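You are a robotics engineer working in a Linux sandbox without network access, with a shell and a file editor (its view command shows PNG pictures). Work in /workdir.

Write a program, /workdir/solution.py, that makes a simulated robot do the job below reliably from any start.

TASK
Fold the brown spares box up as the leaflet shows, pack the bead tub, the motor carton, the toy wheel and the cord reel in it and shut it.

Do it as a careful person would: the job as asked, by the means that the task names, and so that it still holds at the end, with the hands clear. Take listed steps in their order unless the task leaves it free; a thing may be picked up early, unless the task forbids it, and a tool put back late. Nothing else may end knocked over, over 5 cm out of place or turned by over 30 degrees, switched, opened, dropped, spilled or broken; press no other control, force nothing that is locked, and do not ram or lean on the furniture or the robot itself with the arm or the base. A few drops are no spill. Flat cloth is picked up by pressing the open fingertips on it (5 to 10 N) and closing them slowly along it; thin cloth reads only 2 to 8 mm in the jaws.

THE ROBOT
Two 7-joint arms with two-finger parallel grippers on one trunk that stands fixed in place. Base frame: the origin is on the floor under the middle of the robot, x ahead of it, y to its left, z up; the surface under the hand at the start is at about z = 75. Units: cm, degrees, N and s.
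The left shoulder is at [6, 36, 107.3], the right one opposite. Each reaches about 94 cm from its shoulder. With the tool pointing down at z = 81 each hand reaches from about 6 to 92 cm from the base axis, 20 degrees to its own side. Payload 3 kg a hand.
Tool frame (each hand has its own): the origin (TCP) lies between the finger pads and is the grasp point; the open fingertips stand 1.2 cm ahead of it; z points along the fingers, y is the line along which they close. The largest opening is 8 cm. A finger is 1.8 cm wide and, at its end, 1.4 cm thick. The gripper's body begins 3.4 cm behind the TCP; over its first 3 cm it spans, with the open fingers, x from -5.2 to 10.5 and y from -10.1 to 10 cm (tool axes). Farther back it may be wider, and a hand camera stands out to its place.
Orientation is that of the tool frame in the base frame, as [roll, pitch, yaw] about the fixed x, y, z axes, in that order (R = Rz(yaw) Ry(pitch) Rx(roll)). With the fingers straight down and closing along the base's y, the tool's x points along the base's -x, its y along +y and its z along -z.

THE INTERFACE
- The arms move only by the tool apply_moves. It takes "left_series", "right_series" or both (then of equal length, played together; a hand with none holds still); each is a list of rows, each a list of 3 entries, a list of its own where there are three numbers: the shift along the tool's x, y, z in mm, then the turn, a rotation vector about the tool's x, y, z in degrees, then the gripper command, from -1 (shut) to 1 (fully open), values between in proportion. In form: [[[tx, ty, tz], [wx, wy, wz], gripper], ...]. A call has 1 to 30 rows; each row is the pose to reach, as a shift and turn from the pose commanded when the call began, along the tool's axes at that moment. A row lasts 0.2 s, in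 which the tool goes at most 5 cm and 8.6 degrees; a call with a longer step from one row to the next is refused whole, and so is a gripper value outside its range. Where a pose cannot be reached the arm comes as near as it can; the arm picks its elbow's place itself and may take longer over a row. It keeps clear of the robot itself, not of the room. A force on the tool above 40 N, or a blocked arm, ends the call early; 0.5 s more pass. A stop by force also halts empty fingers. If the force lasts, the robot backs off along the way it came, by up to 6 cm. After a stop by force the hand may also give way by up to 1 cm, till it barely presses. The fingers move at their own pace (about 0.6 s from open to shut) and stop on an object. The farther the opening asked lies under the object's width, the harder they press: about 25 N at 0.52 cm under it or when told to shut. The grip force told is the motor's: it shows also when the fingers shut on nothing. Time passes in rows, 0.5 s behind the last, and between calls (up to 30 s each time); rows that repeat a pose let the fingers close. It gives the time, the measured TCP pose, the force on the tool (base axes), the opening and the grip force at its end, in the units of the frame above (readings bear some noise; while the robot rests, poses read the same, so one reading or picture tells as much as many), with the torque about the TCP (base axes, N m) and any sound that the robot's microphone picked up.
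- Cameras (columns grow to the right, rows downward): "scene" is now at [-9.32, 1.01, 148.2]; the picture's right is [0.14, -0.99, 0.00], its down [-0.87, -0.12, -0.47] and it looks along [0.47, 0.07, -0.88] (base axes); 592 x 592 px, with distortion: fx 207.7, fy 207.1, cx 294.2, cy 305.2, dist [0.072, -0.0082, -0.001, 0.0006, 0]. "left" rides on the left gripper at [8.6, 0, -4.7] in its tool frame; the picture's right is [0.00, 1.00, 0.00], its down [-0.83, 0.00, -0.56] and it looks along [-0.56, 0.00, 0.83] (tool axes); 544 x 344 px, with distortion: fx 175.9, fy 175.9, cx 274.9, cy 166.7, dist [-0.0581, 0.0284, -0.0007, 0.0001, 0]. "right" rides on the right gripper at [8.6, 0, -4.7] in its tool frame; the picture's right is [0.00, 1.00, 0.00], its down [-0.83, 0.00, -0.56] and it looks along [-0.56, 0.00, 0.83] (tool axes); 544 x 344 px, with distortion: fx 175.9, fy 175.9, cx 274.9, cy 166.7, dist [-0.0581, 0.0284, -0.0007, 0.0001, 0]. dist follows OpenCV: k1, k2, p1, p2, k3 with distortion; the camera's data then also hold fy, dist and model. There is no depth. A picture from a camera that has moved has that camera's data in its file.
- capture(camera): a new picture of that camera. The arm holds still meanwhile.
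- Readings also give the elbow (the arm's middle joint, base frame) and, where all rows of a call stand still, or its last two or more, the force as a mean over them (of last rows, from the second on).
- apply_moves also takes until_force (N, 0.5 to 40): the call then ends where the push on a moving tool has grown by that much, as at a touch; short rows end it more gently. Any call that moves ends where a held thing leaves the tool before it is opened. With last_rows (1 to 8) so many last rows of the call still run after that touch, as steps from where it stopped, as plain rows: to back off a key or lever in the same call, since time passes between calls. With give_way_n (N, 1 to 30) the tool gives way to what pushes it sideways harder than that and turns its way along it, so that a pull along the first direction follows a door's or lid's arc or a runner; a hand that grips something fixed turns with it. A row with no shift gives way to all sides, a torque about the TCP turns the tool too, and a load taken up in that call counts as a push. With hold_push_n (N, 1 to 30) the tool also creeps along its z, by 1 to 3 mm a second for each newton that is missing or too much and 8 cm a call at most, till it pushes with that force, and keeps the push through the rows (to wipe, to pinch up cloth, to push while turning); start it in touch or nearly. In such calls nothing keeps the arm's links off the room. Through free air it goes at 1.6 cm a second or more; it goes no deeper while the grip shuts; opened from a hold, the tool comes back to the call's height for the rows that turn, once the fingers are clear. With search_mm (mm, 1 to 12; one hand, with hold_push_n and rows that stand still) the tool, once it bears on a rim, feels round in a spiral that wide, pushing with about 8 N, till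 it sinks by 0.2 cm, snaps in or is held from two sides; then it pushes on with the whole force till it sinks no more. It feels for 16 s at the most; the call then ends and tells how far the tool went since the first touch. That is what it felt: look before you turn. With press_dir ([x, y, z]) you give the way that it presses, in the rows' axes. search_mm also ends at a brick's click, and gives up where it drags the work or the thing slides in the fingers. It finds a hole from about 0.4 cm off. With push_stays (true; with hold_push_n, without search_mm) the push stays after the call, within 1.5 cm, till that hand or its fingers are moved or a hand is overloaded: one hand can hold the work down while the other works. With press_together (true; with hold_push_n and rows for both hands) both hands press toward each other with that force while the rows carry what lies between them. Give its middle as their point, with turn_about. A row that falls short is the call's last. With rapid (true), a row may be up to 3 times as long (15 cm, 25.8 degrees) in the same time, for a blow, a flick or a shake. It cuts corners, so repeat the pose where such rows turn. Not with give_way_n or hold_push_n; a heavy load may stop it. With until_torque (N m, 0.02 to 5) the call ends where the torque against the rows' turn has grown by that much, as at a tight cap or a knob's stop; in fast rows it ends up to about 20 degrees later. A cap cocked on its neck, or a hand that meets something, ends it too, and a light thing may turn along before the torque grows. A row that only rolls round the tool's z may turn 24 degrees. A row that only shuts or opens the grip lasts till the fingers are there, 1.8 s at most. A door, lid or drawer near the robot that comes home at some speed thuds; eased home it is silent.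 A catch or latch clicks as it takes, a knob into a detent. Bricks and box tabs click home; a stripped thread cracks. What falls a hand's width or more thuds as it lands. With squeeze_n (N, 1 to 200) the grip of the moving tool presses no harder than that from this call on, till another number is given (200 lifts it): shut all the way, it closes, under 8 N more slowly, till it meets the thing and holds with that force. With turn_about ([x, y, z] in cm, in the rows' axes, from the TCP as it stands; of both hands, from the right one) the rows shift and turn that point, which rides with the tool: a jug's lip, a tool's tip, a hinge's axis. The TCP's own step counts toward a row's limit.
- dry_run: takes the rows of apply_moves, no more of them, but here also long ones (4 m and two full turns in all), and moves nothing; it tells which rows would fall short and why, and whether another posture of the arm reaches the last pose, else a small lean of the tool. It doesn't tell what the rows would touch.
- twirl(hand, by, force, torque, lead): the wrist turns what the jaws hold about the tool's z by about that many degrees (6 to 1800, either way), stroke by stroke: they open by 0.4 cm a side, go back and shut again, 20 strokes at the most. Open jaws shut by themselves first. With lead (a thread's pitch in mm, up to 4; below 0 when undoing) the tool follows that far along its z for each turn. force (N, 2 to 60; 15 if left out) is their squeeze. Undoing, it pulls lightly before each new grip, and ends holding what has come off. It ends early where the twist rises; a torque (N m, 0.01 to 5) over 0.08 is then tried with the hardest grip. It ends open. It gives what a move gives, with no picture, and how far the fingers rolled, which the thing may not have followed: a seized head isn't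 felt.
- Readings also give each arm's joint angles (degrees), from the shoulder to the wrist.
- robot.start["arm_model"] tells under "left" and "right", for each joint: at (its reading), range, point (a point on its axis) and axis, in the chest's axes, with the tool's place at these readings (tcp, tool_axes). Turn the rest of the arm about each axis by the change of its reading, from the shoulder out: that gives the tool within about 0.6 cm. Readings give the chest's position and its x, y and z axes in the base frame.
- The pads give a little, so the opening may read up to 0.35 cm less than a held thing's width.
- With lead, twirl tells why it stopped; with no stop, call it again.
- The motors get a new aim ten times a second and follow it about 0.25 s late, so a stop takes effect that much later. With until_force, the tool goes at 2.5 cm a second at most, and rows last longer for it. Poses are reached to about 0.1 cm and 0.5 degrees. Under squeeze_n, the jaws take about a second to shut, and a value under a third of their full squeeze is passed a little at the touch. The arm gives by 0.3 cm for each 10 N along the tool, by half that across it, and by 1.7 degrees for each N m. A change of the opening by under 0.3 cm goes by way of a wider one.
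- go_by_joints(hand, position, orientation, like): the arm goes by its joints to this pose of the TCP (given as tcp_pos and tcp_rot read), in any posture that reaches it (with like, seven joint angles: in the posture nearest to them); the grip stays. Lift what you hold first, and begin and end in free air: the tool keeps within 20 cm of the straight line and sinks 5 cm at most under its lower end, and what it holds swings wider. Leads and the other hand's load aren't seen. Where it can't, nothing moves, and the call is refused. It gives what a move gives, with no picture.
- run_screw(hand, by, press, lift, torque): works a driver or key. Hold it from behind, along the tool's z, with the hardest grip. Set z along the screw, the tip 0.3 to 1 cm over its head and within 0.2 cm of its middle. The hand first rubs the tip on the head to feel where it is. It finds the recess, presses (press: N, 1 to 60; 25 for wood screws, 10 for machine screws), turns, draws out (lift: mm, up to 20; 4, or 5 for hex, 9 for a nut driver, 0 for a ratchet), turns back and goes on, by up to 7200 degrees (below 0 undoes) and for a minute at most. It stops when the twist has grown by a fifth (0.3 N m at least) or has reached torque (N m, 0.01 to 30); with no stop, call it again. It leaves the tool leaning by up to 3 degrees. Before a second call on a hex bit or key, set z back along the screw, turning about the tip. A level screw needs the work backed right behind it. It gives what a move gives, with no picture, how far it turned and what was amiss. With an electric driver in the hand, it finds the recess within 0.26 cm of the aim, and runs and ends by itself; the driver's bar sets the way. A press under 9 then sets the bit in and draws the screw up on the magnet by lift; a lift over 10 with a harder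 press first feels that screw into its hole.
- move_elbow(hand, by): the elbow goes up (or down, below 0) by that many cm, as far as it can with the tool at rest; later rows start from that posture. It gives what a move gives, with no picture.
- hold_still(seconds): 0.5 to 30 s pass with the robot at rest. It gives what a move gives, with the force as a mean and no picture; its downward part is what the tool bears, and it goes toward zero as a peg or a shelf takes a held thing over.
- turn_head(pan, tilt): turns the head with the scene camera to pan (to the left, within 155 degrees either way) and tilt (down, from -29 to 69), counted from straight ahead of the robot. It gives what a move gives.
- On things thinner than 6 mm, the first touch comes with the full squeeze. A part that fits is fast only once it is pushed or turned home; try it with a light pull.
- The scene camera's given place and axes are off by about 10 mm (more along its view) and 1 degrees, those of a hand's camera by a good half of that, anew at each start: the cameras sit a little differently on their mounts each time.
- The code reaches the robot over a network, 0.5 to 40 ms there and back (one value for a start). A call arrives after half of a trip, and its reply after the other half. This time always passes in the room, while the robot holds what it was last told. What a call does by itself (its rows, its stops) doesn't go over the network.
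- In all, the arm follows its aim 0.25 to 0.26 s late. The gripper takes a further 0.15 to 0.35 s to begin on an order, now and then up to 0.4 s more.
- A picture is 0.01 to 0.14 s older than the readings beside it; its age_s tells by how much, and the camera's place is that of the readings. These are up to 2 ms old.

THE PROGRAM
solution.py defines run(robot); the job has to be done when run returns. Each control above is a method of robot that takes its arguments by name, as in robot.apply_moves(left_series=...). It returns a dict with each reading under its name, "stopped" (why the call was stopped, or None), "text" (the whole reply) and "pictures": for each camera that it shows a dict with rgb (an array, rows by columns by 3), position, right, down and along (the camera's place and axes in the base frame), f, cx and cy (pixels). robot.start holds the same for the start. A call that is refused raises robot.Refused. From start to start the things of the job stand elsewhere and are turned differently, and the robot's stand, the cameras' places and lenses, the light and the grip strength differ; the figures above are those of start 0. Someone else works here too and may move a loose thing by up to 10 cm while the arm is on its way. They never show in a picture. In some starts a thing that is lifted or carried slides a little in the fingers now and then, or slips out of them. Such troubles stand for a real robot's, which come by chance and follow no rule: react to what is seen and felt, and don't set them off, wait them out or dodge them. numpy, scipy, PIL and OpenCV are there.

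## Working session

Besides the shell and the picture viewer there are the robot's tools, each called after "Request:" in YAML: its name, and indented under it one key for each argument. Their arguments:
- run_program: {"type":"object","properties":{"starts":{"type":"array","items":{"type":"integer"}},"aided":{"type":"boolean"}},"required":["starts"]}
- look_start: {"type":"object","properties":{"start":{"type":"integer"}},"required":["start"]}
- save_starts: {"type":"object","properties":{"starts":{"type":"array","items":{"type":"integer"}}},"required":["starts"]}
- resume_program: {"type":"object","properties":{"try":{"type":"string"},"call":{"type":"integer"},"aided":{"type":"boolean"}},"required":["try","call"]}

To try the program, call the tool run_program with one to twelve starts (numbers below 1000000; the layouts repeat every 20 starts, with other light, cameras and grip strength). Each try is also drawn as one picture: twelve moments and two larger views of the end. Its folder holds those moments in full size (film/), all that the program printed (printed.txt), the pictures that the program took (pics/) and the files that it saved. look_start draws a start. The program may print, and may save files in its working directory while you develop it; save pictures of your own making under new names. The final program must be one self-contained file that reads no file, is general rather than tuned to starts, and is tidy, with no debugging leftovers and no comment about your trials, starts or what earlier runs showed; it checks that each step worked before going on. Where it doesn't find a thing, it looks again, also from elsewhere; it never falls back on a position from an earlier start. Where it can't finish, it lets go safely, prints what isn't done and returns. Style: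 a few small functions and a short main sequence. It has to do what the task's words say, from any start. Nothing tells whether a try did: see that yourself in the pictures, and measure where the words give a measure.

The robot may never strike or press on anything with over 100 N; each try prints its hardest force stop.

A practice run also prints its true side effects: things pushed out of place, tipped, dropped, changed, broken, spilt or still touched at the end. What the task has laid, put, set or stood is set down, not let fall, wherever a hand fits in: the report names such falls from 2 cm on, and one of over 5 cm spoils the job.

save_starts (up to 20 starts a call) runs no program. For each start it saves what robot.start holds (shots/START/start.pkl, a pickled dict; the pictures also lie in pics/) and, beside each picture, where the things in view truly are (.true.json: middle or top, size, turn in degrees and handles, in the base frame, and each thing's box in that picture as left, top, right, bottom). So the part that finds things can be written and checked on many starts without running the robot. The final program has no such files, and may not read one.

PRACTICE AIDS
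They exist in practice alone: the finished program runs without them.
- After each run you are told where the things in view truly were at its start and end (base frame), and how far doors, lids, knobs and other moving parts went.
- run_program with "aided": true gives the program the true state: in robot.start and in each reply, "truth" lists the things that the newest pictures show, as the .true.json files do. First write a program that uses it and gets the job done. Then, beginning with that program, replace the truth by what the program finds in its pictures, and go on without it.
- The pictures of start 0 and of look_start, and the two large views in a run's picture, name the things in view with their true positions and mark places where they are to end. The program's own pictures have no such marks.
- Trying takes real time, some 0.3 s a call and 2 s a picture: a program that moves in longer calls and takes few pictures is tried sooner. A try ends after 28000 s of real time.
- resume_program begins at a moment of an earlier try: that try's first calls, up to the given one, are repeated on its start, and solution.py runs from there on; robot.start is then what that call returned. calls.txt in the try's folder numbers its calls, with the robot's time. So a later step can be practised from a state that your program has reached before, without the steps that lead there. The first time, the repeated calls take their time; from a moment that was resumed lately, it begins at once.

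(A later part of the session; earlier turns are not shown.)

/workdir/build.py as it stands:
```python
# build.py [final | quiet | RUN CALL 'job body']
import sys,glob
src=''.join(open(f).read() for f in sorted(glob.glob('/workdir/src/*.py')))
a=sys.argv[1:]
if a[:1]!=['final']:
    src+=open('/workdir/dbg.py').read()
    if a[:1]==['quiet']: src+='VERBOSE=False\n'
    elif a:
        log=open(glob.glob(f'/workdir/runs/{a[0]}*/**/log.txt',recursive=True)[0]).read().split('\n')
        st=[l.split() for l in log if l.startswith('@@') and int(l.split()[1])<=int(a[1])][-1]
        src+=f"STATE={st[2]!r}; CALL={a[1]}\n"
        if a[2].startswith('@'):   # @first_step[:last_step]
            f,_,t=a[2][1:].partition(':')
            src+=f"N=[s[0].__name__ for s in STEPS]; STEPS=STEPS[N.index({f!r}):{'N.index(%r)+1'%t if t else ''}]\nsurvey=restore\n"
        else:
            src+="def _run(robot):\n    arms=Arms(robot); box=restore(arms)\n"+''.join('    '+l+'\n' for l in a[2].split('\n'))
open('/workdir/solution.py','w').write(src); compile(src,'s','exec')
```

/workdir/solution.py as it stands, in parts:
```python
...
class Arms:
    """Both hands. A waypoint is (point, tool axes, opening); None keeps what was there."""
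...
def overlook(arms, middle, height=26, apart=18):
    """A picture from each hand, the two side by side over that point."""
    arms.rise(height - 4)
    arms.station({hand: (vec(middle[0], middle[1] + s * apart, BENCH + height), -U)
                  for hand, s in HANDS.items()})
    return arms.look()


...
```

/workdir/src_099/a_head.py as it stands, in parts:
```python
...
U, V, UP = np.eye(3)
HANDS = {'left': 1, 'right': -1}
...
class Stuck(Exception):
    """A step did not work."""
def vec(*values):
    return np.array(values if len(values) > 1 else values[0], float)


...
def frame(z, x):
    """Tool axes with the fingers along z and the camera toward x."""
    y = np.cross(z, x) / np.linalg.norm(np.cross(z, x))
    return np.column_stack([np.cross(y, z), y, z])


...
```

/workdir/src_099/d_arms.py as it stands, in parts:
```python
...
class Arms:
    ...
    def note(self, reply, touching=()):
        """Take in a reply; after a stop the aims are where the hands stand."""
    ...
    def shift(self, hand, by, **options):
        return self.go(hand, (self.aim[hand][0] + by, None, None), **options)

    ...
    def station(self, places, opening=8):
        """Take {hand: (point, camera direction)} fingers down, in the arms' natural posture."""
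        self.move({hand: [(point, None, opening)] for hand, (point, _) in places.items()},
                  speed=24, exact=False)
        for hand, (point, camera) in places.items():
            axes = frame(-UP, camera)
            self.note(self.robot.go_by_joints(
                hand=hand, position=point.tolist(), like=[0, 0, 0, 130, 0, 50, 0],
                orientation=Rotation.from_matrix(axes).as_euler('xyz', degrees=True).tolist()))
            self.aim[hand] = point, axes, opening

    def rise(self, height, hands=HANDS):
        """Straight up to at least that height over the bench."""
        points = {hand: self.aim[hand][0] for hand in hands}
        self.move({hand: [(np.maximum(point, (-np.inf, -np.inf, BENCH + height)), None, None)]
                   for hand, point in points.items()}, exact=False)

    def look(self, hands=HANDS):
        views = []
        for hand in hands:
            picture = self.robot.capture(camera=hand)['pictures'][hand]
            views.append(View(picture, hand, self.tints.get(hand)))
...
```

```bash
cd /workdir && python3 - <<'EOF'
p='src/d_arms.py'; s=open(p).read()
old=s[s.index("        for hand, (point, camera) in places.items():\n            axes = frame(-UP, camera)"):s.index("    def rise(self")]
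new='''        for hand, (point, camera) in places.items():
            self.unwind(hand, point, frame(-UP, camera))

    def unwind(self, hand, point, axes):
        """Go there by the joints; where no way is found, try again from higher and farther out."""
        orientation = Rotation.from_matrix(axes).as_euler('xyz', degrees=True).tolist()
        away = vec(0, HANDS[hand], 1)
        for goal in [point + k * away for k in (0, 0.7, 1.4, 2, 3)]:
            with suppress(self.robot.Refused):
                self.note(self.robot.go_by_joints(hand=hand, position=goal.tolist(),
                                                  orientation=orientation, like=NATURAL_POSTURE))
                self.aim[hand] = goal, axes, self.aim[hand][2]
                return
            self.shift(hand, 2.5 * away, exact=False)
        raise Stuck(f'the {hand} arm found no way into its natural posture')

'''
s=s.replace(old,new); open(p,'w').write(s)
EOF
sed -n 1,60p src/a_head.py
```

```text
"""Fold the spares box as its leaflet shows, pack the four things in it and shut it.

Box frame: origin on the bench under the middle of the floor, v toward the lid, u across
(toward the robot while the lid points sideways). Units are cm and degrees.
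"""
import re
from contextlib import suppress
from functools import partial

import cv2
import numpy as np
from scipy.optimize import least_squares
from scipy.spatial.transform import Rotation

U, V, UP = np.eye(3)
HANDS = {'left': 1, 'right': -1}
BENCH = 75.0
CARD = 0.3


class Stuck(Exception):
    """A step did not work."""


def vec(*values):
    return np.array(values if len(values) > 1 else values[0], float)


def sin(degrees):
    return np.sin(np.radians(degrees))


def cos(degrees):
    return np.cos(np.radians(degrees))


def rot(axis, degrees):
    cross = np.cross(np.eye(3), axis)
    return np.eye(3) + sin(degrees) * cross + (1 - cos(degrees)) * cross @ cross


def frame(z, x):
    """Tool axes with the fingers along z and the camera toward x."""
    y = np.cross(z, x) / np.linalg.norm(np.cross(z, x))
    return np.column_stack([np.cross(y, z), y, z])


def span(first, last, step=6):
    return np.linspace(first, last, int(abs(last - first) / step) + 2)


def expect(condition, trouble):
    if not condition:
        raise Stuck(trouble)


# ---------------------------------------------------------------- the box

def both_halves(*corners):
    return [(-u, v) for u, v in corners[::-1]] + list(corners)
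```

```bash
cd /workdir && sed -i "s/^BENCH = 75.0/NATURAL_POSTURE = [0, 0, 0, 130, 0, 50, 0]\nBENCH = 75.0/" src/a_head.py && python3 build.py && cat >> solution.py <<'EOF'
def _run(robot):
    arms=Arms(robot); real=robot.r; n=[0]
    def gbj(**kw):
        n[0]+=1
        if n[0] in (1,2,4): raise robot.Refused('test')
        return real.go_by_joints(**kw)
    robot.go_by_joints=gbj
    arms.mounts={h:np.zeros(6) for h in HANDS}
    overlook(arms,(54.6,0))
    for h in HANDS: print(h,arms.readings[h+'_tcp_pos'],arms.readings[h+'_tcp_rot'],arms.aim[h][0],arms.aim[h][2])
EOF
```

```text
(no output)
```

Request:
resume_program:
  try: "100_start213"
  call: 167

```text
start 213: the program ran to its end; ended at 261 s after 9 calls; force stops 0; side effects: none; picture: runs/104_start213/film.png
truly, at the start (base frame, cm): brown spares box middle [64.6, 3.9, 75.1], turned -164.0 degrees; bead tub middle [60.3, 41.7, 76.3], turned 115.0 degrees; brown spares box inside top [64.7, 3.7, 75.3], turned -164.0 degrees; motor carton middle [68.7, 37.8, 76.3], turned 131.0 degrees; toy wheel middle [70.2, -40.2, 76.0], turned 99.0 degrees; cord reel middle [52.7, -32.7, 76.3], turned 135.0 degrees; brown spares box right lid wing middle [60.5, -19.5, 75.1], turned to 0.0 degrees (shut 90.0, open 0.0); brown spares box inner wall middle [60.1, 20.0, 75.1], turned to -0.0 degrees (shut 90.0, open 0.0); brown spares box wall top middle [60.9, 17.2, 75.1], turned to -0.0 degrees (shut 90.0, open 0.0); brown spares box right front ear middle [50.8, 11.2, 75.1], turned to -0.0 degrees (shut 90.0, open 0.0); brown spares box right back ear middle [56.6, -9.5, 75.1], turned to 0.0 degrees (shut 90.0, open 0.0); brown spares box front wall middle [61.7, 14.3, 75.1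], turned to -0.0 degrees (shut 90.0, open 0.0); brown spares box lid middle [70.3, -16.5, 75.1], turned to 0.0 degrees (shut 90.0, open 0.0); brown spares box right side middle [53.7, 0.9, 75.1], turned to -0.0 degrees (shut 90.0, open 0.0); brown spares box left front ear middle [72.6, 17.3, 75.1], turned to -0.0 degrees (shut 90.0, open 0.0); brown spares box lid flap middle [72.9, -26.0, 75.1], turned to 0.0 degrees (shut 90.0, open 0.0)
truly, at the end (base frame, cm): brown spares box middle [56.8, 6.0, 75.1], turned -179.0 degrees; bead tub middle [60.2, 49.1, 76.3], turned 116.0 degrees; brown spares box inside top [56.8, 5.8, 75.3], turned -179.0 degrees; motor carton middle [68.2, 53.3, 76.3], turned 131.0 degrees; toy wheel middle [68.3, -49.0, 76.0], turned 99.0 degrees; cord reel middle [52.4, -48.6, 76.3], turned 135.0 degrees; brown spares box right front ear middle [47.2, 16.4, 77.8], turned to -9.7 degrees (shut 90.0, open 0.0); brown spares box lid middle [57.3, -15.2, 75.2], turned to -0.0 degrees (shut 90.0, open 0.0); brown spares box wall top middle [56.5, 19.8, 75.2], turned to -0.0 degrees (shut 90.0, open 0.0); brown spares box lid flap middle [57.5, -25.0, 75.1], turned to 0.0 degrees (shut 90.0, open 0.0); brown spares box front wall middle [56.5, 16.8, 75.2], turned to 0.3 degrees (shut 90.0, open 0.0); brown spares box inner wall middle [56.4, 22.7, 75.2], turned to 0.1 degrees (shut 90.0, open 0.0); brown spares box right lid wing middle [47.1, -15.7, 75.2], turned to 0.0 degrees (shut 90.0, open 0.0); brown spares box right back ear middle [47.7, -5.0, 77.8], turned to -9.7 degrees (shut 90.0, open 0.0); brown spares box right side middle [47.9, 5.7, 77.8], turned to 85.9 degrees (shut 90.0, open 0.0); brown spares box left lid wing middle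 [67.5, -15.3, 75.2], turned to 1.3 degrees (shut 90.0, open 0.0)
truly, parts that move: brown spares box right lid wing turns from 90 (shut) to 0 (open) degrees: 0 at the start, 0 to 0 on the way, 0 at the end; brown spares box inner wall turns from 90 (shut) to 0 (open) degrees: -0 at the start, -0 to 0.1 on the way, 0.1 at the end; brown spares box wall top turns from 90 (shut) to 0 (open) degrees: -0 at the start, -0 to -0 on the way, -0 at the end; brown spares box right front ear turns from 90 (shut) to 0 (open) degrees: -0 at the start, -9.7 to -0 on the way, -9.7 at the end; brown spares box right back ear turns from 90 (shut) to 0 (open) degrees: 0 at the start, -9.7 to 0 on the way, -9.7 at the end; brown spares box front wall turns from 90 (shut) to 0 (open) degrees: -0 at the start, -0 to 0.3 on the way, 0.3 at the end; brown spares box lid turns from 90 (shut) to 0 (open) degrees: 0 at the start, 0 to 0 on the way, -0 at the end; brown spares box right side turns from 90 (shut) to 0 (open) degrees: -0 at the start, -0 to 85.9 on the way, 85.9 at the end
left [54.59, 19.36, 102.42] [179.8, -0.1, 179.9] [ 54.6  19.4 102.4] 8
right [54.59, -18.78, 101.68] [179.8, 0.3, 180.0] [ 54.6 -18.7 101.7] 8
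```

```bash
cd /workdir && cp -r src src_105 && python3 build.py final && tail -5 solution.py && wc -l solution.py
```

```text
    except (Stuck, robot.Refused) as trouble:
        with suppress(robot.Refused):
            let_go(arms)
        names = [step.__name__.replace('_', ' ') for step, _, _ in todo]
        print(f'Stopped because {trouble}. Not done:', ', '.join(names))
1214 solution.py
```

Request:
run_program:
  starts: [247,233,214,219,256,238,223,225,226,229,232,235]

```text
start 247: the program ran to its end; ended at 862 s after 505 calls; force stops 0; side effects: none; picture: runs/105_start247/film.png
truly, at the start (base frame, cm): brown spares box middle [66.9, 10.7, 75.1], turned 151.0 degrees; bead tub middle [56.2, 40.5, 76.3], turned 101.0 degrees; brown spares box inside top [66.8, 10.5, 75.3], turned 151.0 degrees; motor carton middle [68.2, 35.6, 76.3], turned -102.0 degrees; toy wheel middle [68.1, -34.4, 76.0], turned -16.0 degrees; cord reel middle [73.5, -24.9, 76.3], turned -109.0 degrees; brown spares box lid flap middle [51.8, -16.4, 75.1], turned to 0.0 degrees (shut 90.0, open 0.0); brown spares box right side middle [57.0, 16.2, 75.1], turned to -0.0 degrees (shut 90.0, open 0.0); brown spares box left lid wing middle [65.3, -13.1, 75.1], turned to 0.0 degrees (shut 90.0, open 0.0); brown spares box lid middle [56.6, -7.8, 75.1], turned to 0.0 degrees (shut 90.0, open 0.0); brown spares box right front ear middle [62.2, 25.6, 75.1], turned to -0.0 degrees (shut 90.0, open 0.0); brown spares box right back ear middle [51.7, 6.8, 75.1], turned to 0.0 degrees (shut 90.0, open 0.0); brown spares box right lid wing middle [47.5, -3.1, 75.1], turned to 0.0 degrees (shut 90.0, open 0.0); brown spares box back wall middle [61.6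, 1.2, 75.1], turned to -0.0 degrees (shut 90.0, open 0.0); brown spares box left back ear middle [71.5, -4.2, 75.1], turned to 0.0 degrees (shut 90.0, open 0.0); brown spares box front wall middle [72.1, 20.1, 75.1], turned to -0.0 degrees (shut 90.0, open 0.0)
truly, at the end (base frame, cm): brown spares box middle [60.2, 0.0, 75.1], turned -180.0 degrees; brown spares box wall top middle [60.2, 7.8, 80.5], turned to 78.1 degrees (shut 90.0, open 0.0); brown spares box lid flap middle [60.2, 7.0, 78.2], turned to 87.3 degrees (shut 90.0, open 0.0); brown spares box inner wall middle [60.2, 7.5, 78.0], turned to 101.0 degrees (shut 90.0, open 0.0); brown spares box front wall middle [60.2, 8.2, 77.8], turned to 89.6 degrees (shut 90.0, open 0.0); brown spares box right front ear middle [54.5, 7.8, 77.8], turned to 89.6 degrees (shut 90.0, open 0.0); brown spares box lid middle [60.2, -0.7, 80.4], turned to 92.5 degrees (shut 90.0, open 0.0); brown spares box right lid wing middle [52.3, -0.4, 78.4], turned to 98.4 degrees (shut 90.0, open 0.0); brown spares box right side middle [51.5, 0.0, 77.8], turned to 89.9 degrees (shut 90.0, open 0.0); brown spares box back wall middle [60.2, -8.3, 77.8], turned to 87.7 degrees (shut 90.0, open 0.0); brown spares box left side middle [68.9, 0.0, 77.8], turned to 89.3 degrees (shut 90.0, open 0.0); brown spares box right back ear middle [54.5, -7.9, 77.8], turned to 89.5 degrees (shut 90.0, open 0.0); leaflet middle [96.7, 13.3, 88.3], turned -105.0 degrees
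truly, parts that move: brown spares box lid flap turns from 90 (shut) to 0 (open) degrees: 0 at the start, 0 to 108.9 on the way, 87.3 at the end; brown spares box right side turns from 90 (shut) to 0 (open) degrees: -0 at the start, -0.5 to 144.4 on the way, 89.9 at the end; brown spares box left lid wing turns from 90 (shut) to 0 (open) degrees: 0 at the start, 0 to 172 on the way, 98.5 at the end; brown spares box lid turns from 90 (shut) to 0 (open) degrees: 0 at the start, -1.2 to 92.5 on the way, 92.5 at the end; brown spares box right front ear turns from 90 (shut) to 0 (open) degrees: -0 at the start, -22.8 to 149.9 on the way, 89.6 at the end; brown spares box right back ear turns from 90 (shut) to 0 (open) degrees: 0 at the start, -22.7 to 150.1 on the way, 89.5 at the end; brown spares box right lid wing turns from 90 (shut) to 0 (open) degrees: 0 at the start, 0 to 172 on the way, 98.4 at the end; brown spares box back wall turns from 90 (shut) to 0 (open) degrees: -0 at the start, -0.4 to 90.5 on the way, 87.7 at the end

start 233: the program ran to its end; ended at 919 s after 527 calls; force stops 1, the hardest at 40 N; side effects: none; picture: runs/105_start233/film.png
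truly, at the start (base frame, cm): brown spares box middle [64.6, 3.9, 75.1], turned -164.0 degrees; bead tub middle [60.3, 41.7, 76.3], turned 115.0 degrees; brown spares box inside top [64.7, 3.7, 75.3], turned -164.0 degrees; motor carton middle [68.7, 37.8, 76.3], turned 131.0 degrees; toy wheel middle [70.2, -40.2, 76.0], turned 99.0 degrees; cord reel middle [52.7, -32.7, 76.3], turned 135.0 degrees; brown spares box inner wall middle [60.1, 20.0, 75.1], turned to -0.0 degrees (shut 90.0, open 0.0); brown spares box right front ear middle [50.8, 11.2, 75.1], turned to -0.0 degrees (shut 90.0, open 0.0); brown spares box wall top middle [60.9, 17.2, 75.1], turned to -0.0 degrees (shut 90.0, open 0.0); brown spares box front wall middle [61.7, 14.3, 75.1], turned to -0.0 degrees (shut 90.0, open 0.0); brown spares box right lid wing middle [60.5, -19.5, 75.1], turned to 0.0 degrees (shut 90.0, open 0.0); brown spares box right back ear middle [56.6, -9.5, 75.1], turned to 0.0 degrees (shut 90.0, open 0.0); brown spares box right side middle [53.7, 0.9, 75.1], turned to -0.0 degrees (shut 90.0, open 0.0); brown spares box lid middle [70.3, -16.5, 75.1], turned to 0.0 degrees (shut 90.0, open 0.0); brown spares box left front ear middle [72.6, 17.3, 75.1], turned to -0.0 degrees (shut 90.0, open 0.0); brown spares box back wall middle [67.5, -6.6, 75.1], turned to -0.0 degrees (shut 90.0, open 0.0)
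truly, at the end (base frame, cm): brown spares box middle [60.2, 0.0, 75.1], turned -180.0 degrees; brown spares box wall top middle [60.2, 7.8, 80.5], turned to 77.8 degrees (shut 90.0, open 0.0); brown spares box lid flap middle [60.2, 7.0, 78.1], turned to 87.0 degrees (shut 90.0, open 0.0); brown spares box inner wall middle [60.2, 7.5, 78.0], turned to 101.2 degrees (shut 90.0, open 0.0); brown spares box front wall middle [60.2, 8.2, 77.8], turned to 89.6 degrees (shut 90.0, open 0.0); brown spares box right front ear middle [54.5, 7.8, 77.8], turned to 89.6 degrees (shut 90.0, open 0.0); brown spares box lid middle [60.2, -0.7, 80.4], turned to 92.8 degrees (shut 90.0, open 0.0); brown spares box right lid wing middle [52.3, -0.4, 78.4], turned to 98.6 degrees (shut 90.0, open 0.0); brown spares box right side middle [51.6, 0.0, 77.8], turned to 89.9 degrees (shut 90.0, open 0.0); brown spares box left lid wing middle [68.1, -0.4, 78.3], turned to 97.9 degrees (shut 90.0, open 0.0); brown spares box back wall middle [60.2, -8.3, 77.8], turned to 87.7 degrees (shut 90.0, open 0.0); brown spares box left side middle [68.9, 0.0, 77.8], turned to 89.4 degrees (shut 90.0, open 0.0); brown spares box right back ear middle [54.5, -7.9, 77.8], turned to 89.5 degrees (shut 90.0, open 0.0)
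truly, parts that move: brown spares box inner wall turns from 90 (shut) to 0 (open) degrees: -0 at the start, -0 to 124.3 on the way, 101.2 at the end; brown spares box right front ear turns from 90 (shut) to 0 (open) degrees: -0 at the start, -22.8 to 150.8 on the way, 89.6 at the end; brown spares box wall top turns from 90 (shut) to 0 (open) degrees: -0 at the start, -0.2 to 80.9 on the way, 77.8 at the end; brown spares box front wall turns from 90 (shut) to 0 (open) degrees: -0 at the start, -1.8 to 90.6 on the way, 89.6 at the end; brown spares box right lid wing turns from 90 (shut) to 0 (open) degrees: 0 at the start, 0 to 172 on the way, 98.6 at the end; brown spares box right back ear turns from 90 (shut) to 0 (open) degrees: 0 at the start, -22.8 to 151.9 on the way, 89.5 at the end; brown spares box right side turns from 90 (shut) to 0 (open) degrees: -0 at the start, -0.4 to 144.4 on the way, 89.9 at the end; brown spares box lid turns from 90 (shut) to 0 (open) degrees: 0 at the start, -1.1 to 92.8 on the way, 92.8 at the end

start 214: the program ran to its end; ended at 838 s after 489 calls; force stops 0; side effects: none; picture: runs/105_start214/film.png
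truly, at the start (base frame, cm): brown spares box middle [53.2, 8.8, 75.1], turned 134.0 degrees; bead tub middle [43.8, 41.7, 76.3], turned 68.0 degrees; brown spares box inside top [53.0, 8.7, 75.3], turned 134.0 degrees; motor carton middle [52.9, 38.1, 76.3], turned 40.0 degrees; toy wheel middle [41.3, -27.1, 76.0], turned -117.0 degrees; cord reel middle [63.8, -29.6, 76.3], turned 22.0 degrees; brown spares box left back ear middle [53.2, -6.8, 75.1], turned to 0.0 degrees (shut 90.0, open 0.0); brown spares box right front ear middle [53.1, 24.4, 75.1], turned to -0.0 degrees (shut 90.0, open 0.0); brown spares box left side middle [61.0, 0.6, 75.1], turned to -0.0 degrees (shut 90.0, open 0.0); brown spares box inner wall middle [65.3, 20.4, 75.1], turned to -0.0 degrees (shut 90.0, open 0.0); brown spares box left lid wing middle [44.8, -13.5, 75.1], turned to 0.0 degrees (shut 90.0, open 0.0); brown spares box wall top middle [63.1, 18.3, 75.1], turned to -0.0 degrees (shut 90.0, open 0.0); brown spares box front wall middle [61.0, 16.3, 75.1], turned to -0.0 degrees (shut 90.0, open 0.0); brown spares box back wall middle [45.4, 1.3, 75.1], turned to -0.0 degrees (shut 90.0, open 0.0); leaflet middle [86.9, -6.0, 88.3], turned -85.0 degrees; brown spares box right side middle [45.3, 16.9, 75.1], turned to 0.0 degrees (shut 90.0, open 0.0)
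truly, at the end (base frame, cm): brown spares box middle [50.2, 0.0, 75.1], turned 180.0 degrees; brown spares box wall top middle [50.3, 7.9, 80.5], turned to 78.9 degrees (shut 90.0, open 0.0); brown spares box lid flap middle [50.3, 7.0, 78.2], turned to 87.3 degrees (shut 90.0, open 0.0); brown spares box inner wall middle [50.3, 7.5, 78.0], turned to 100.2 degrees (shut 90.0, open 0.0); brown spares box front wall middle [50.3, 8.2, 77.8], turned to 89.6 degrees (shut 90.0, open 0.0); brown spares box right front ear middle [44.5, 7.9, 77.8], turned to 89.6 degrees (shut 90.0, open 0.0); brown spares box lid middle [50.2, -0.7, 80.4], turned to 92.5 degrees (shut 90.0, open 0.0); brown spares box right lid wing middle [42.3, -0.3, 78.4], turned to 98.7 degrees (shut 90.0, open 0.0); brown spares box right side middle [41.6, 0.1, 77.8], turned to 89.6 degrees (shut 90.0, open 0.0); brown spares box left lid wing middle [58.1, -0.4, 78.4], turned to 98.7 degrees (shut 90.0, open 0.0); brown spares box back wall middle [50.2, -8.2, 77.8], turned to 87.7 degrees (shut 90.0, open 0.0); brown spares box left side middle [58.9, 0.0, 77.8], turned to 89.3 degrees (shut 90.0, open 0.0); brown spares box right back ear middle [44.5, -7.8, 77.8], turned to 89.5 degrees (shut 90.0, open 0.0)
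truly, parts that move: brown spares box left back ear turns from 90 (shut) to 0 (open) degrees: 0 at the start, -13.2 to 151.1 on the way, 89.8 at the end; brown spares box right front ear turns from 90 (shut) to 0 (open) degrees: -0 at the start, -25.2 to 150.3 on the way, 89.6 at the end; brown spares box left side turns from 90 (shut) to 0 (open) degrees: -0 at the start, -0.1 to 142.4 on the way, 89.3 at the end; brown spares box inner wall turns from 90 (shut) to 0 (open) degrees: -0 at the start, -0 to 125.9 on the way, 100.2 at the end; brown spares box left lid wing turns from 90 (shut) to 0 (open) degrees: 0 at the start, 0 to 172 on the way, 98.7 at the end; brown spares box wall top turns from 90 (shut) to 0 (open) degrees: -0 at the start, -0.2 to 81.2 on the way, 78.9 at the end; brown spares box front wall turns from 90 (shut) to 0 (open) degrees: -0 at the start, -0.6 to 90.6 on the way, 89.6 at the end; brown spares box back wall turns from 90 (shut) to 0 (open) degrees: -0 at the start, -0.9 to 90.5 on the way, 87.7 at the end

start 219: the program ran to its end; ended at 846 s after 485 calls; force stops 0; side effects: none; picture: runs/105_start219/film.png
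truly, at the start (base frame, cm): brown spares box middle [43.0, 5.1, 75.1], turned 178.0 degrees; bead tub middle [36.4, 36.9, 76.3], turned -175.0 degrees; brown spares box inside top [43.0, 4.9, 75.3], turned 178.0 degrees; motor carton middle [49.3, 29.8, 76.3], turned 25.0 degrees; toy wheel middle [61.5, -30.0, 76.0], turned -68.0 degrees; cord reel middle [35.8, -35.2, 76.3], turned -31.0 degrees; brown spares box left front ear middle [54.5, 15.5, 75.1], turned to -0.0 degrees (shut 90.0, open 0.0); brown spares box inner wall middle [43.4, 21.8, 75.1], turned to -0.0 degrees (shut 90.0, open 0.0); brown spares box wall top middle [43.3, 18.9, 75.1], turned to -0.0 degrees (shut 90.0, open 0.0); brown spares box front wall middle [43.3, 15.9, 75.1], turned to -0.0 degrees (shut 90.0, open 0.0); leaflet middle [73.6, 10.3, 88.3], turned -100.0 degrees; brown spares box left lid wing middle [52.6, -16.7, 75.1], turned to 0.0 degrees (shut 90.0, open 0.0); brown spares box left side middle [54.3, 4.8, 75.1], turned to -0.0 degrees (shut 90.0, open 0.0); brown spares box left back ear middle [54.0, -6.0, 75.1], turned to 0.0 degrees (shut 90.0, open 0.0); brown spares box right front ear middle [32.0, 16.1, 75.1], turned to -0.0 degrees (shut 90.0, open 0.0); brown spares box lid middle [42.4, -16.1, 75.1], turned to 0.0 degrees (shut 90.0, open 0.0)
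truly, at the end (base frame, cm): brown spares box middle [40.1, -0.2, 75.1], turned 180.0 degrees; brown spares box wall top middle [40.2, 7.7, 80.5], turned to 79.6 degrees (shut 90.0, open 0.0); brown spares box lid flap middle [40.2, 6.8, 78.1], turned to 87.1 degrees (shut 90.0, open 0.0); brown spares box inner wall middle [40.2, 7.3, 78.0], turned to 99.5 degrees (shut 90.0, open 0.0); brown spares box front wall middle [40.2, 8.0, 77.8], turned to 89.6 degrees (shut 90.0, open 0.0); brown spares box right front ear middle [34.4, 7.7, 77.8], turned to 89.6 degrees (shut 90.0, open 0.0); brown spares box lid middle [40.1, -0.9, 80.4], turned to 92.7 degrees (shut 90.0, open 0.0); brown spares box right lid wing middle [32.3, -0.6, 78.4], turned to 98.6 degrees (shut 90.0, open 0.0); brown spares box right side middle [31.5, -0.2, 77.8], turned to 89.8 degrees (shut 90.0, open 0.0); brown spares box left lid wing middle [48.0, -0.6, 78.4], turned to 98.6 degrees (shut 90.0, open 0.0); brown spares box back wall middle [40.1, -8.5, 77.8], turned to 87.7 degrees (shut 90.0, open 0.0); brown spares box left side middle [48.8, -0.2, 77.8], turned to 89.3 degrees (shut 90.0, open 0.0); brown spares box right back ear middle [34.4, -8.0, 77.8], turned to 89.5 degrees (shut 90.0, open 0.0); leaflet middle [73.6, 10.3, 88.3], turned -100.0 degrees
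truly, parts that move: brown spares box left front ear turns from 90 (shut) to 0 (open) degrees: -0 at the start, -11.8 to 149.3 on the way, 89.6 at the end; brown spares box inner wall turns from 90 (shut) to 0 (open) degrees: -0 at the start, -0 to 124 on the way, 99.5 at the end; brown spares box wall top turns from 90 (shut) to 0 (open) degrees: -0 at the start, -0.2 to 81.9 on the way, 79.6 at the end; brown spares box front wall turns from 90 (shut) to 0 (open) degrees: -0 at the start, -0.5 to 90.5 on the way, 89.6 at the end; brown spares box left lid wing turns from 90 (shut) to 0 (open) degrees: 0 at the start, 0 to 172 on the way, 98.6 at the end; brown spares box left side turns from 90 (shut) to 0 (open) degrees: -0 at the start, -0 to 141.8 on the way, 89.3 at the end; brown spares box left back ear turns from 90 (shut) to 0 (open) degrees: 0 at the start, -12 to 148.7 on the way, 89.7 at the end; brown spares box right front ear turns from 90 (shut) to 0 (open) degrees: -0 at the start, -24.7 to 150.6 on the way, 89.6 at the end

start 256: the program ran to its end; ended at 150 s after 128 calls; force stops 0; side effects: none; picture: runs/105_start256/film.png
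truly, at the start (base frame, cm): brown spares box middle [63.5, 2.2, 75.1], turned 167.0 degrees; bead tub middle [49.9, 24.6, 76.3], turned -30.0 degrees; brown spares box inside top [63.4, 2.0, 75.3], turned 167.0 degrees; motor carton middle [78.3, 31.5, 76.3], turned 30.0 degrees; toy wheel middle [70.5, -42.5, 76.0], turned -92.0 degrees; cord reel middle [60.6, -36.2, 76.3], turned -94.0 degrees; brown spares box right front ear middle [54.8, 15.1, 75.1], turned to -0.0 degrees (shut 90.0, open 0.0); brown spares box inner wall middle [67.1, 18.5, 75.1], turned to -0.0 degrees (shut 90.0, open 0.0); brown spares box wall top middle [66.5, 15.7, 75.1], turned to -0.0 degrees (shut 90.0, open 0.0); brown spares box right lid wing middle [48.8, -16.5, 75.1], turned to 0.0 degrees (shut 90.0, open 0.0); brown spares box front wall middle [65.8, 12.7, 75.1], turned to -0.0 degrees (shut 90.0, open 0.0); brown spares box lid flap middle [56.7, -28.1, 75.1], turned to 0.0 degrees (shut 90.0, open 0.0); brown spares box right side middle [52.4, 4.6, 75.1], turned to -0.0 degrees (shut 90.0, open 0.0); brown spares box lid middle [58.9, -18.4, 75.1], turned to 0.0 degrees (shut 90.0, open 0.0); brown spares box right back ear middle [50.1, -5.9, 75.1], turned to 0.0 degrees (shut 90.0, open 0.0); brown spares box back wall middle [61.1, -8.4, 75.1], turned to -0.0 degrees (shut 90.0, open 0.0)
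truly, at the end (base frame, cm): brown spares box middle [63.5, 2.2, 75.1], turned 167.0 degrees; bead tub middle [49.9, 24.6, 76.3], turned -30.0 degrees; brown spares box inside top [63.4, 2.0, 75.3], turned 167.0 degrees; motor carton middle [87.3, 28.6, 76.3], turned 30.0 degrees; toy wheel middle [68.1, -49.0, 76.0], turned -93.0 degrees; cord reel middle [58.2, -49.0, 76.3], turned -94.0 degrees; brown spares box lid middle [58.9, -18.4, 75.1], turned to 0.0 degrees (shut 90.0, open 0.0); brown spares box right front ear middle [54.8, 15.1, 75.1], turned to -0.0 degrees (shut 90.0, open 0.0); brown spares box front wall middle [65.8, 12.7, 75.1], turned to -0.0 degrees (shut 90.0, open 0.0); brown spares box wall top middle [66.5, 15.7, 75.1], turned to -0.0 degrees (shut 90.0, open 0.0); brown spares box lid flap middle [56.7, -28.1, 75.1], turned to 0.0 degrees (shut 90.0, open 0.0); brown spares box inner wall middle [67.1, 18.5, 75.1], turned to -0.0 degrees (shut 90.0, open 0.0); brown spares box left lid wing middle [68.8, -21.0, 75.1], turned to 0.0 degrees (shut 90.0, open 0.0); brown spares box right side middle [52.4, 4.6, 75.1], turned to -0.0 degrees (shut 90.0, open 0.0); brown spares box right lid wing middle [48.8, -16.5, 75.1], turned to 0.0 degrees (shut 90.0, open 0.0); brown spares box back wall middle [61.1, -8.4, 75.1], turned to -0.0 degrees (shut 90.0, open 0.0)
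truly, parts that move: brown spares box right front ear turns from 90 (shut) to 0 (open) degrees: -0 at the start, -0 to -0 on the way, -0 at the end; brown spares box inner wall turns from 90 (shut) to 0 (open) degrees: -0 at the start, -0 to -0 on the way, -0 at the end; brown spares box wall top turns from 90 (shut) to 0 (open) degrees: -0 at the start, -0 to -0 on the way, -0 at the end; brown spares box right lid wing turns from 90 (shut) to 0 (open) degrees: 0 at the start, 0 to 0 on the way, 0 at the end; brown spares box front wall turns from 90 (shut) to 0 (open) degrees: -0 at the start, -0 to -0 on the way, -0 at the end; brown spares box lid flap turns from 90 (shut) to 0 (open) degrees: 0 at the start, 0 to 0 on the way, 0 at the end; brown spares box right side turns from 90 (shut) to 0 (open) degrees: -0 at the start, -0 to -0 on the way, -0 at the end; brown spares box lid turns from 90 (shut) to 0 (open) degrees: 0 at the start, 0 to 0 on the way, 0 at the end
Stopped because the left arm did not reach its pose. Not done: clear bench, start far crease, raise near side, raise far side, fold front ears, fold back ears, raise front, roll front, raise back, fold flap, turn lid to robot, fold wings, pack, turn lid aside, shut lid

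start 238: the program ran to its end; ended at 806 s after 468 calls; force stops 0; side effects: none; picture: runs/105_start238/film.png
truly, at the start (base frame, cm): brown spares box middle [62.2, 15.9, 75.1], turned 132.0 degrees; bead tub middle [64.9, 44.4, 76.3], turned 0.0 degrees; brown spares box inside top [62.0, 15.8, 75.3], turned 132.0 degrees; motor carton middle [55.4, 48.5, 76.3], turned -93.0 degrees; toy wheel middle [60.1, -25.3, 76.0], turned -37.0 degrees; cord reel middle [51.5, -35.2, 76.3], turned -20.0 degrees; brown spares box left lid wing middle [53.0, -6.1, 75.1], turned to 0.0 degrees (shut 90.0, open 0.0); brown spares box lid middle [46.4, 1.8, 75.1], turned to -0.0 degrees (shut 90.0, open 0.0); brown spares box lid flap middle [39.1, -4.8, 75.1], turned to -0.0 degrees (shut 90.0, open 0.0); brown spares box right front ear middle [62.6, 31.5, 75.1], turned to -0.0 degrees (shut 90.0, open 0.0); brown spares box left back ear middle [61.7, 0.3, 75.1], turned to 0.0 degrees (shut 90.0, open 0.0); brown spares box right side middle [54.6, 24.3, 75.1], turned to 0.0 degrees (shut 90.0, open 0.0); brown spares box back wall middle [54.1, 8.6, 75.1], turned to -0.0 degrees (shut 90.0, open 0.0); brown spares box right lid wing middle [39.3, 9.1, 75.1], turned to 0.0 degrees (shut 90.0, open 0.0); brown spares box right back ear middle [46.6, 17.1, 75.1], turned to 0.0 degrees (shut 90.0, open 0.0); brown spares box left side middle [69.7, 7.5, 75.1], turned to -0.0 degrees (shut 90.0, open 0.0)
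truly, at the end (base frame, cm): brown spares box middle [60.2, -0.1, 75.1], turned 180.0 degrees; brown spares box wall top middle [60.2, 7.7, 80.5], turned to 77.5 degrees (shut 90.0, open 0.0); brown spares box inner wall middle [60.2, 7.3, 78.0], turned to 101.5 degrees (shut 90.0, open 0.0); brown spares box lid flap middle [60.2, 6.9, 78.0], turned to 86.8 degrees (shut 90.0, open 0.0); brown spares box front wall middle [60.2, 8.0, 77.8], turned to 89.6 degrees (shut 90.0, open 0.0); brown spares box right front ear middle [54.5, 7.7, 77.8], turned to 89.6 degrees (shut 90.0, open 0.0); brown spares box lid middle [60.2, -0.9, 80.3], turned to 93.0 degrees (shut 90.0, open 0.0); brown spares box right lid wing middle [52.3, -0.5, 78.3], turned to 99.1 degrees (shut 90.0, open 0.0); brown spares box right side middle [51.6, -0.1, 77.8], turned to 89.6 degrees (shut 90.0, open 0.0); brown spares box back wall middle [60.2, -8.4, 77.8], turned to 87.7 degrees (shut 90.0, open 0.0); brown spares box left side middle [68.9, -0.2, 77.8], turned to 89.4 degrees (shut 90.0, open 0.0); brown spares box right back ear middle [54.5, -8.0, 77.8], turned to 89.5 degrees (shut 90.0, open 0.0); leaflet middle [95.5, 7.4, 88.3], turned -104.0 degrees
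truly, parts that move: brown spares box left lid wing turns from 90 (shut) to 0 (open) degrees: 0 at the start, 0 to 172 on the way, 98.8 at the end; brown spares box lid turns from 90 (shut) to 0 (open) degrees: -0 at the start, -1.3 to 93 on the way, 93 at the end; brown spares box lid flap turns from 90 (shut) to 0 (open) degrees: -0 at the start, -0 to 108 on the way, 86.8 at the end; brown spares box right front ear turns from 90 (shut) to 0 (open) degrees: -0 at the start, -20.1 to 150.5 on the way, 89.6 at the end; brown spares box left back ear turns from 90 (shut) to 0 (open) degrees: 0 at the start, -10.3 to 151.2 on the way, 89.8 at the end; brown spares box right side turns from 90 (shut) to 0 (open) degrees: 0 at the start, -0.5 to 143.4 on the way, 89.6 at the end; brown spares box back wall turns from 90 (shut) to 0 (open) degrees: -0 at the start, -0.9 to 90.5 on the way, 87.7 at the end; brown spares box right lid wing turns from 90 (shut) to 0 (open) degrees: 0 at the start, 0 to 172 on the way, 99.1 at the end

start 223: the program ran to its end; ended at 809 s after 467 calls; force stops 0; side effects: none; picture: runs/105_start223/film.png
truly, at the start (base frame, cm): brown spares box middle [51.9, 2.8, 75.1], turned -168.0 degrees; bead tub middle [42.1, 30.0, 76.3], turned -67.0 degrees; brown spares box inside top [52.0, 2.6, 75.3], turned -168.0 degrees; motor carton middle [64.4, 30.8, 76.3], turned 81.0 degrees; toy wheel middle [42.0, -34.0, 76.0], turned 33.0 degrees; cord reel middle [56.6, -47.5, 76.3], turned -112.0 degrees; brown spares box lid middle [56.5, -17.8, 75.1], turned to 0.0 degrees (shut 90.0, open 0.0); brown spares box lid flap middle [58.6, -27.4, 75.1], turned to 0.0 degrees (shut 90.0, open 0.0); brown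 spares box right lid wing middle [46.6, -20.4, 75.1], turned to 0.0 degrees (shut 90.0, open 0.0); brown spares box left lid wing middle [66.6, -15.9, 75.1], turned to 0.0 degrees (shut 90.0, open 0.0); brown spares box back wall middle [54.3, -7.8, 75.1], turned to -0.0 degrees (shut 90.0, open 0.0); brown spares box right back ear middle [43.2, -10.1, 75.1], turned to 0.0 degrees (shut 90.0, open 0.0); brown spares box left back ear middle [65.3, -5.3, 75.1], turned to 0.0 degrees (shut 90.0, open 0.0); brown spares box left front ear middle [60.7, 15.7, 75.1], turned to -0.0 degrees (shut 90.0, open 0.0); brown spares box left side middle [63.0, 5.2, 75.1], turned to -0.0 degrees (shut 90.0, open 0.0); brown spares box right side middle [40.9, 0.4, 75.1], turned to -0.0 degrees (shut 90.0, open 0.0)
truly, at the end (base frame, cm): brown spares box middle [50.1, 0.0, 75.1], turned 180.0 degrees; brown spares box wall top middle [50.1, 7.9, 80.5], turned to 76.5 degrees (shut 90.0, open 0.0); brown spares box lid flap middle [50.1, 7.0, 78.2], turned to 87.1 degrees (shut 90.0, open 0.0); brown spares box inner wall middle [50.1, 7.5, 78.0], turned to 102.5 degrees (shut 90.0, open 0.0); brown spares box front wall middle [50.1, 8.2, 77.8], turned to 89.6 degrees (shut 90.0, open 0.0); brown spares box right front ear middle [44.4, 7.9, 77.8], turned to 89.6 degrees (shut 90.0, open 0.0); brown spares box lid middle [50.1, -0.7, 80.4], turned to 92.6 degrees (shut 90.0, open 0.0); brown spares box right lid wing middle [42.2, -0.3, 78.4], turned to 98.8 degrees (shut 90.0, open 0.0); brown spares box right side middle [41.4, 0.0, 77.8], turned to 89.7 degrees (shut 90.0, open 0.0); brown spares box left lid wing middle [58.0, -0.4, 78.4], turned to 98.9 degrees (shut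 90.0, open 0.0); brown spares box back wall middle [50.1, -8.2, 77.8], turned to 87.7 degrees (shut 90.0, open 0.0); brown spares box left side middle [58.8, 0.0, 77.8], turned to 89.3 degrees (shut 90.0, open 0.0); brown spares box right back ear middle [44.4, -7.8, 77.8], turned to 89.5 degrees (shut 90.0, open 0.0)
truly, parts that move: brown spares box lid turns from 90 (shut) to 0 (open) degrees: 0 at the start, -1.1 to 92.6 on the way, 92.6 at the end; brown spares box lid flap turns from 90 (shut) to 0 (open) degrees: 0 at the start, 0 to 108.8 on the way, 87.1 at the end; brown spares box right lid wing turns from 90 (shut) to 0 (open) degrees: 0 at the start, 0 to 172 on the way, 98.8 at the end; brown spares box left lid wing turns from 90 (shut) to 0 (open) degrees: 0 at the start, 0 to 172 on the way, 98.9 at the end; brown spares box back wall turns from 90 (shut) to 0 (open) degrees: -0 at the start, -0.6 to 90.5 on the way, 87.7 at the end; brown spares box right back ear turns from 90 (shut) to 0 (open) degrees: 0 at the start, -13.9 to 151.3 on the way, 89.5 at the end; brown spares box left back ear turns from 90 (shut) to 0 (open) degrees: 0 at the start, -11.7 to 149.6 on the way, 89.8 at the end; brown spares box left front ear turns from 90 (shut) to 0 (open) degrees: -0 at the start, -11.5 to 149.6 on the way, 89.6 at the end

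start 225: the program ran to its end; ended at 830 s after 485 calls; force stops 0; side effects: none; picture: runs/105_start225/film.png
truly, at the start (base frame, cm): brown spares box middle [49.7, -3.9, 75.1], turned -162.0 degrees; bead tub middle [48.1, 18.6, 76.3], turned 165.0 degrees; brown spares box inside top [49.8, -4.1, 75.3], turned -162.0 degrees; motor carton middle [46.7, 26.1, 76.3], turned 7.0 degrees; toy wheel middle [49.6, -47.7, 76.0], turned -60.0 degrees; cord reel middle [43.7, -38.6, 76.3], turned -106.0 degrees; brown spares box lid flap middle [59.5, -33.3, 75.1], turned to 0.0 degrees (shut 90.0, open 0.0); brown spares box lid middle [56.4, -24.0, 75.1], turned to 0.0 degrees (shut 90.0, open 0.0); leaflet middle [81.9, -22.3, 88.3], turned -103.0 degrees; brown spares box left lid wing middle [66.2, -21.1, 75.1], turned to 0.0 degrees (shut 90.0, open 0.0); brown spares box right lid wing middle [46.8, -27.5, 75.1], turned to 0.0 degrees (shut 90.0, open 0.0); brown spares box back wall middle [53.2, -14.2, 75.1], turned to -0.0 degrees (shut 90.0, open 0.0); brown spares box left front ear middle [57.1, 9.8, 75.1], turned to -0.0 degrees (shut 90.0, open 0.0); brown spares box left back ear middle [63.9, -10.6, 75.1], turned to 0.0 degrees (shut 90.0, open 0.0); brown spares box right back ear middle [42.4, -17.7, 75.1], turned to 0.0 degrees (shut 90.0, open 0.0); brown spares box left side middle [60.5, -0.4, 75.1], turned to -0.0 degrees (shut 90.0, open 0.0)
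truly, at the end (base frame, cm): brown spares box middle [50.2, 0.0, 75.1], turned 180.0 degrees; brown spares box wall top middle [50.3, 7.9, 80.5], turned to 77.0 degrees (shut 90.0, open 0.0); brown spares box lid flap middle [50.2, 7.0, 78.1], turned to 87.1 degrees (shut 90.0, open 0.0); brown spares box inner wall middle [50.2, 7.5, 78.0], turned to 102.0 degrees (shut 90.0, open 0.0); brown spares box front wall middle [50.3, 8.2, 77.8], turned to 89.6 degrees (shut 90.0, open 0.0); brown spares box right front ear middle [44.5, 7.9, 77.8], turned to 89.6 degrees (shut 90.0, open 0.0); brown spares box lid middle [50.2, -0.7, 80.4], turned to 92.7 degrees (shut 90.0, open 0.0); brown spares box right lid wing middle [42.3, -0.3, 78.4], turned to 98.3 degrees (shut 90.0, open 0.0); brown spares box right side middle [41.6, 0.1, 77.8], turned to 89.8 degrees (shut 90.0, open 0.0); brown spares box left lid wing middle [58.1, -0.4, 78.4], turned to 99.0 degrees (shut 90.0, open 0.0); brown spares box back wall middle [50.2, -8.2, 77.8], turned to 87.7 degrees (shut 90.0, open 0.0); brown spares box left side middle [58.9, 0.0, 77.8], turned to 89.3 degrees (shut 90.0, open 0.0); brown spares box right back ear middle [44.4, -7.8, 77.8], turned to 89.5 degrees (shut 90.0, open 0.0); leaflet middle [83.0, -22.3, 88.3], turned -100.0 degrees
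truly, parts that move: brown spares box lid flap turns from 90 (shut) to 0 (open) degrees: 0 at the start, 0 to 112.5 on the way, 87.1 at the end; brown spares box lid turns from 90 (shut) to 0 (open) degrees: 0 at the start, -1.2 to 92.7 on the way, 92.7 at the end; brown spares box left lid wing turns from 90 (shut) to 0 (open) degrees: 0 at the start, 0 to 172 on the way, 99 at the end; brown spares box right lid wing turns from 90 (shut) to 0 (open) degrees: 0 at the start, 0 to 172 on the way, 98.3 at the end; brown spares box back wall turns from 90 (shut) to 0 (open) degrees: -0 at the start, -0.9 to 90.5 on the way, 87.7 at the end; brown spares box left front ear turns from 90 (shut) to 0 (open) degrees: -0 at the start, -11.2 to 150.2 on the way, 89.6 at the end; brown spares box left back ear turns from 90 (shut) to 0 (open) degrees: 0 at the start, -11.4 to 150 on the way, 89.8 at the end; brown spares box right back ear turns from 90 (shut) to 0 (open) degrees: 0 at the start, -26.2 to 151.7 on the way, 89.5 at the end

start 226: the program ran to its end; ended at 833 s after 488 calls; force stops 0; side effects: none; picture: runs/105_start226/film.png
truly, at the start (base frame, cm): brown spares box middle [54.5, -4.3, 75.1], turned 1.0 degrees; bead tub middle [41.4, 32.3, 76.3], turned 101.0 degrees; brown spares box inside top [54.5, -4.1, 75.3], turned 1.0 degrees; motor carton middle [52.8, 41.9, 76.3], turned -71.0 degrees; toy wheel middle [65.0, -50.5, 76.0], turned 40.0 degrees; cord reel middle [43.5, -37.7, 76.3], turned 60.0 degrees; brown spares box lid middle [53.9, 16.8, 75.1], turned to 0.0 degrees (shut 90.0, open 0.0); brown spares box lid flap middle [53.7, 26.7, 75.1], turned to 0.0 degrees (shut 90.0, open 0.0); brown spares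 box right lid wing middle [64.2, 17.4, 75.1], turned to 0.0 degrees (shut 90.0, open 0.0); brown spares box left lid wing middle [43.7, 16.9, 75.1], turned to 0.0 degrees (shut 90.0, open 0.0); brown spares box back wall middle [54.2, 6.6, 75.1], turned to -0.0 degrees (shut 90.0, open 0.0); brown spares box right back ear middle [65.5, 6.8, 75.1], turned to 0.0 degrees (shut 90.0, open 0.0); brown spares box inner wall middle [54.9, -21.0, 75.1], turned to -0.0 degrees (shut 90.0, open 0.0); brown spares box left back ear middle [42.9, 6.2, 75.1], turned to 0.0 degrees (shut 90.0, open 0.0); brown spares box wall top middle [54.8, -18.1, 75.1], turned to -0.0 degrees (shut 90.0, open 0.0); brown spares box front wall middle [54.7, -15.1, 75.1], turned to -0.0 degrees (shut 90.0, open 0.0)
truly, at the end (base frame, cm): brown spares box middle [50.3, 0.0, 75.1], turned 0.0 degrees; brown spares box wall top middle [50.4, -7.9, 80.5], turned to 78.1 degrees (shut 90.0, open 0.0); brown spares box inner wall middle [50.4, -7.5, 78.0], turned to 101.0 degrees (shut 90.0, open 0.0); brown spares box lid flap middle [50.4, -7.1, 78.0], turned to 86.8 degrees (shut 90.0, open 0.0); brown spares box front wall middle [50.4, -8.2, 77.8], turned to 89.6 degrees (shut 90.0, open 0.0); brown spares box left front ear middle [44.6, -7.9, 77.8], turned to 89.6 degrees (shut 90.0, open 0.0); brown spares box lid middle [50.3, 0.7, 80.3], turned to 93.0 degrees (shut 90.0, open 0.0); brown spares box left lid wing middle [42.4, 0.3, 78.3], turned to 98.8 degrees (shut 90.0, open 0.0); brown spares box left side middle [41.6, -0.1, 77.8], turned to 89.5 degrees (shut 90.0, open 0.0); brown spares box back wall middle [50.3, 8.2, 77.8], turned to 87.7 degrees (shut 90.0, open 0.0);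 brown spares box right side middle [59.0, 0.0, 77.8], turned to 89.4 degrees (shut 90.0, open 0.0); brown spares box left back ear middle [44.5, 7.8, 77.8], turned to 89.5 degrees (shut 90.0, open 0.0); leaflet middle [87.4, -9.8, 88.3], turned -106.0 degrees
truly, parts that move: brown spares box lid turns from 90 (shut) to 0 (open) degrees: 0 at the start, -1.2 to 93 on the way, 93 at the end; brown spares box lid flap turns from 90 (shut) to 0 (open) degrees: 0 at the start, 0 to 110.7 on the way, 86.8 at the end; brown spares box right lid wing turns from 90 (shut) to 0 (open) degrees: 0 at the start, 0 to 172 on the way, 99.2 at the end; brown spares box left lid wing turns from 90 (shut) to 0 (open) degrees: 0 at the start, 0 to 172 on the way, 98.8 at the end; brown spares box back wall turns from 90 (shut) to 0 (open) degrees: -0 at the start, -0.3 to 90.5 on the way, 87.7 at the end; brown spares box right back ear turns from 90 (shut) to 0 (open) degrees: 0 at the start, -11.9 to 149.7 on the way, 89.8 at the end; brown spares box inner wall turns from 90 (shut) to 0 (open) degrees: -0 at the start, -0 to 125.3 on the way, 101 at the end; brown spares box left back ear turns from 90 (shut) to 0 (open) degrees: 0 at the start, -22.9 to 150.3 on the way, 89.5 at the end

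start 229: the program ran to its end; ended at 825 s after 468 calls; force stops 0; side effects: none; picture: runs/105_start229/film.png
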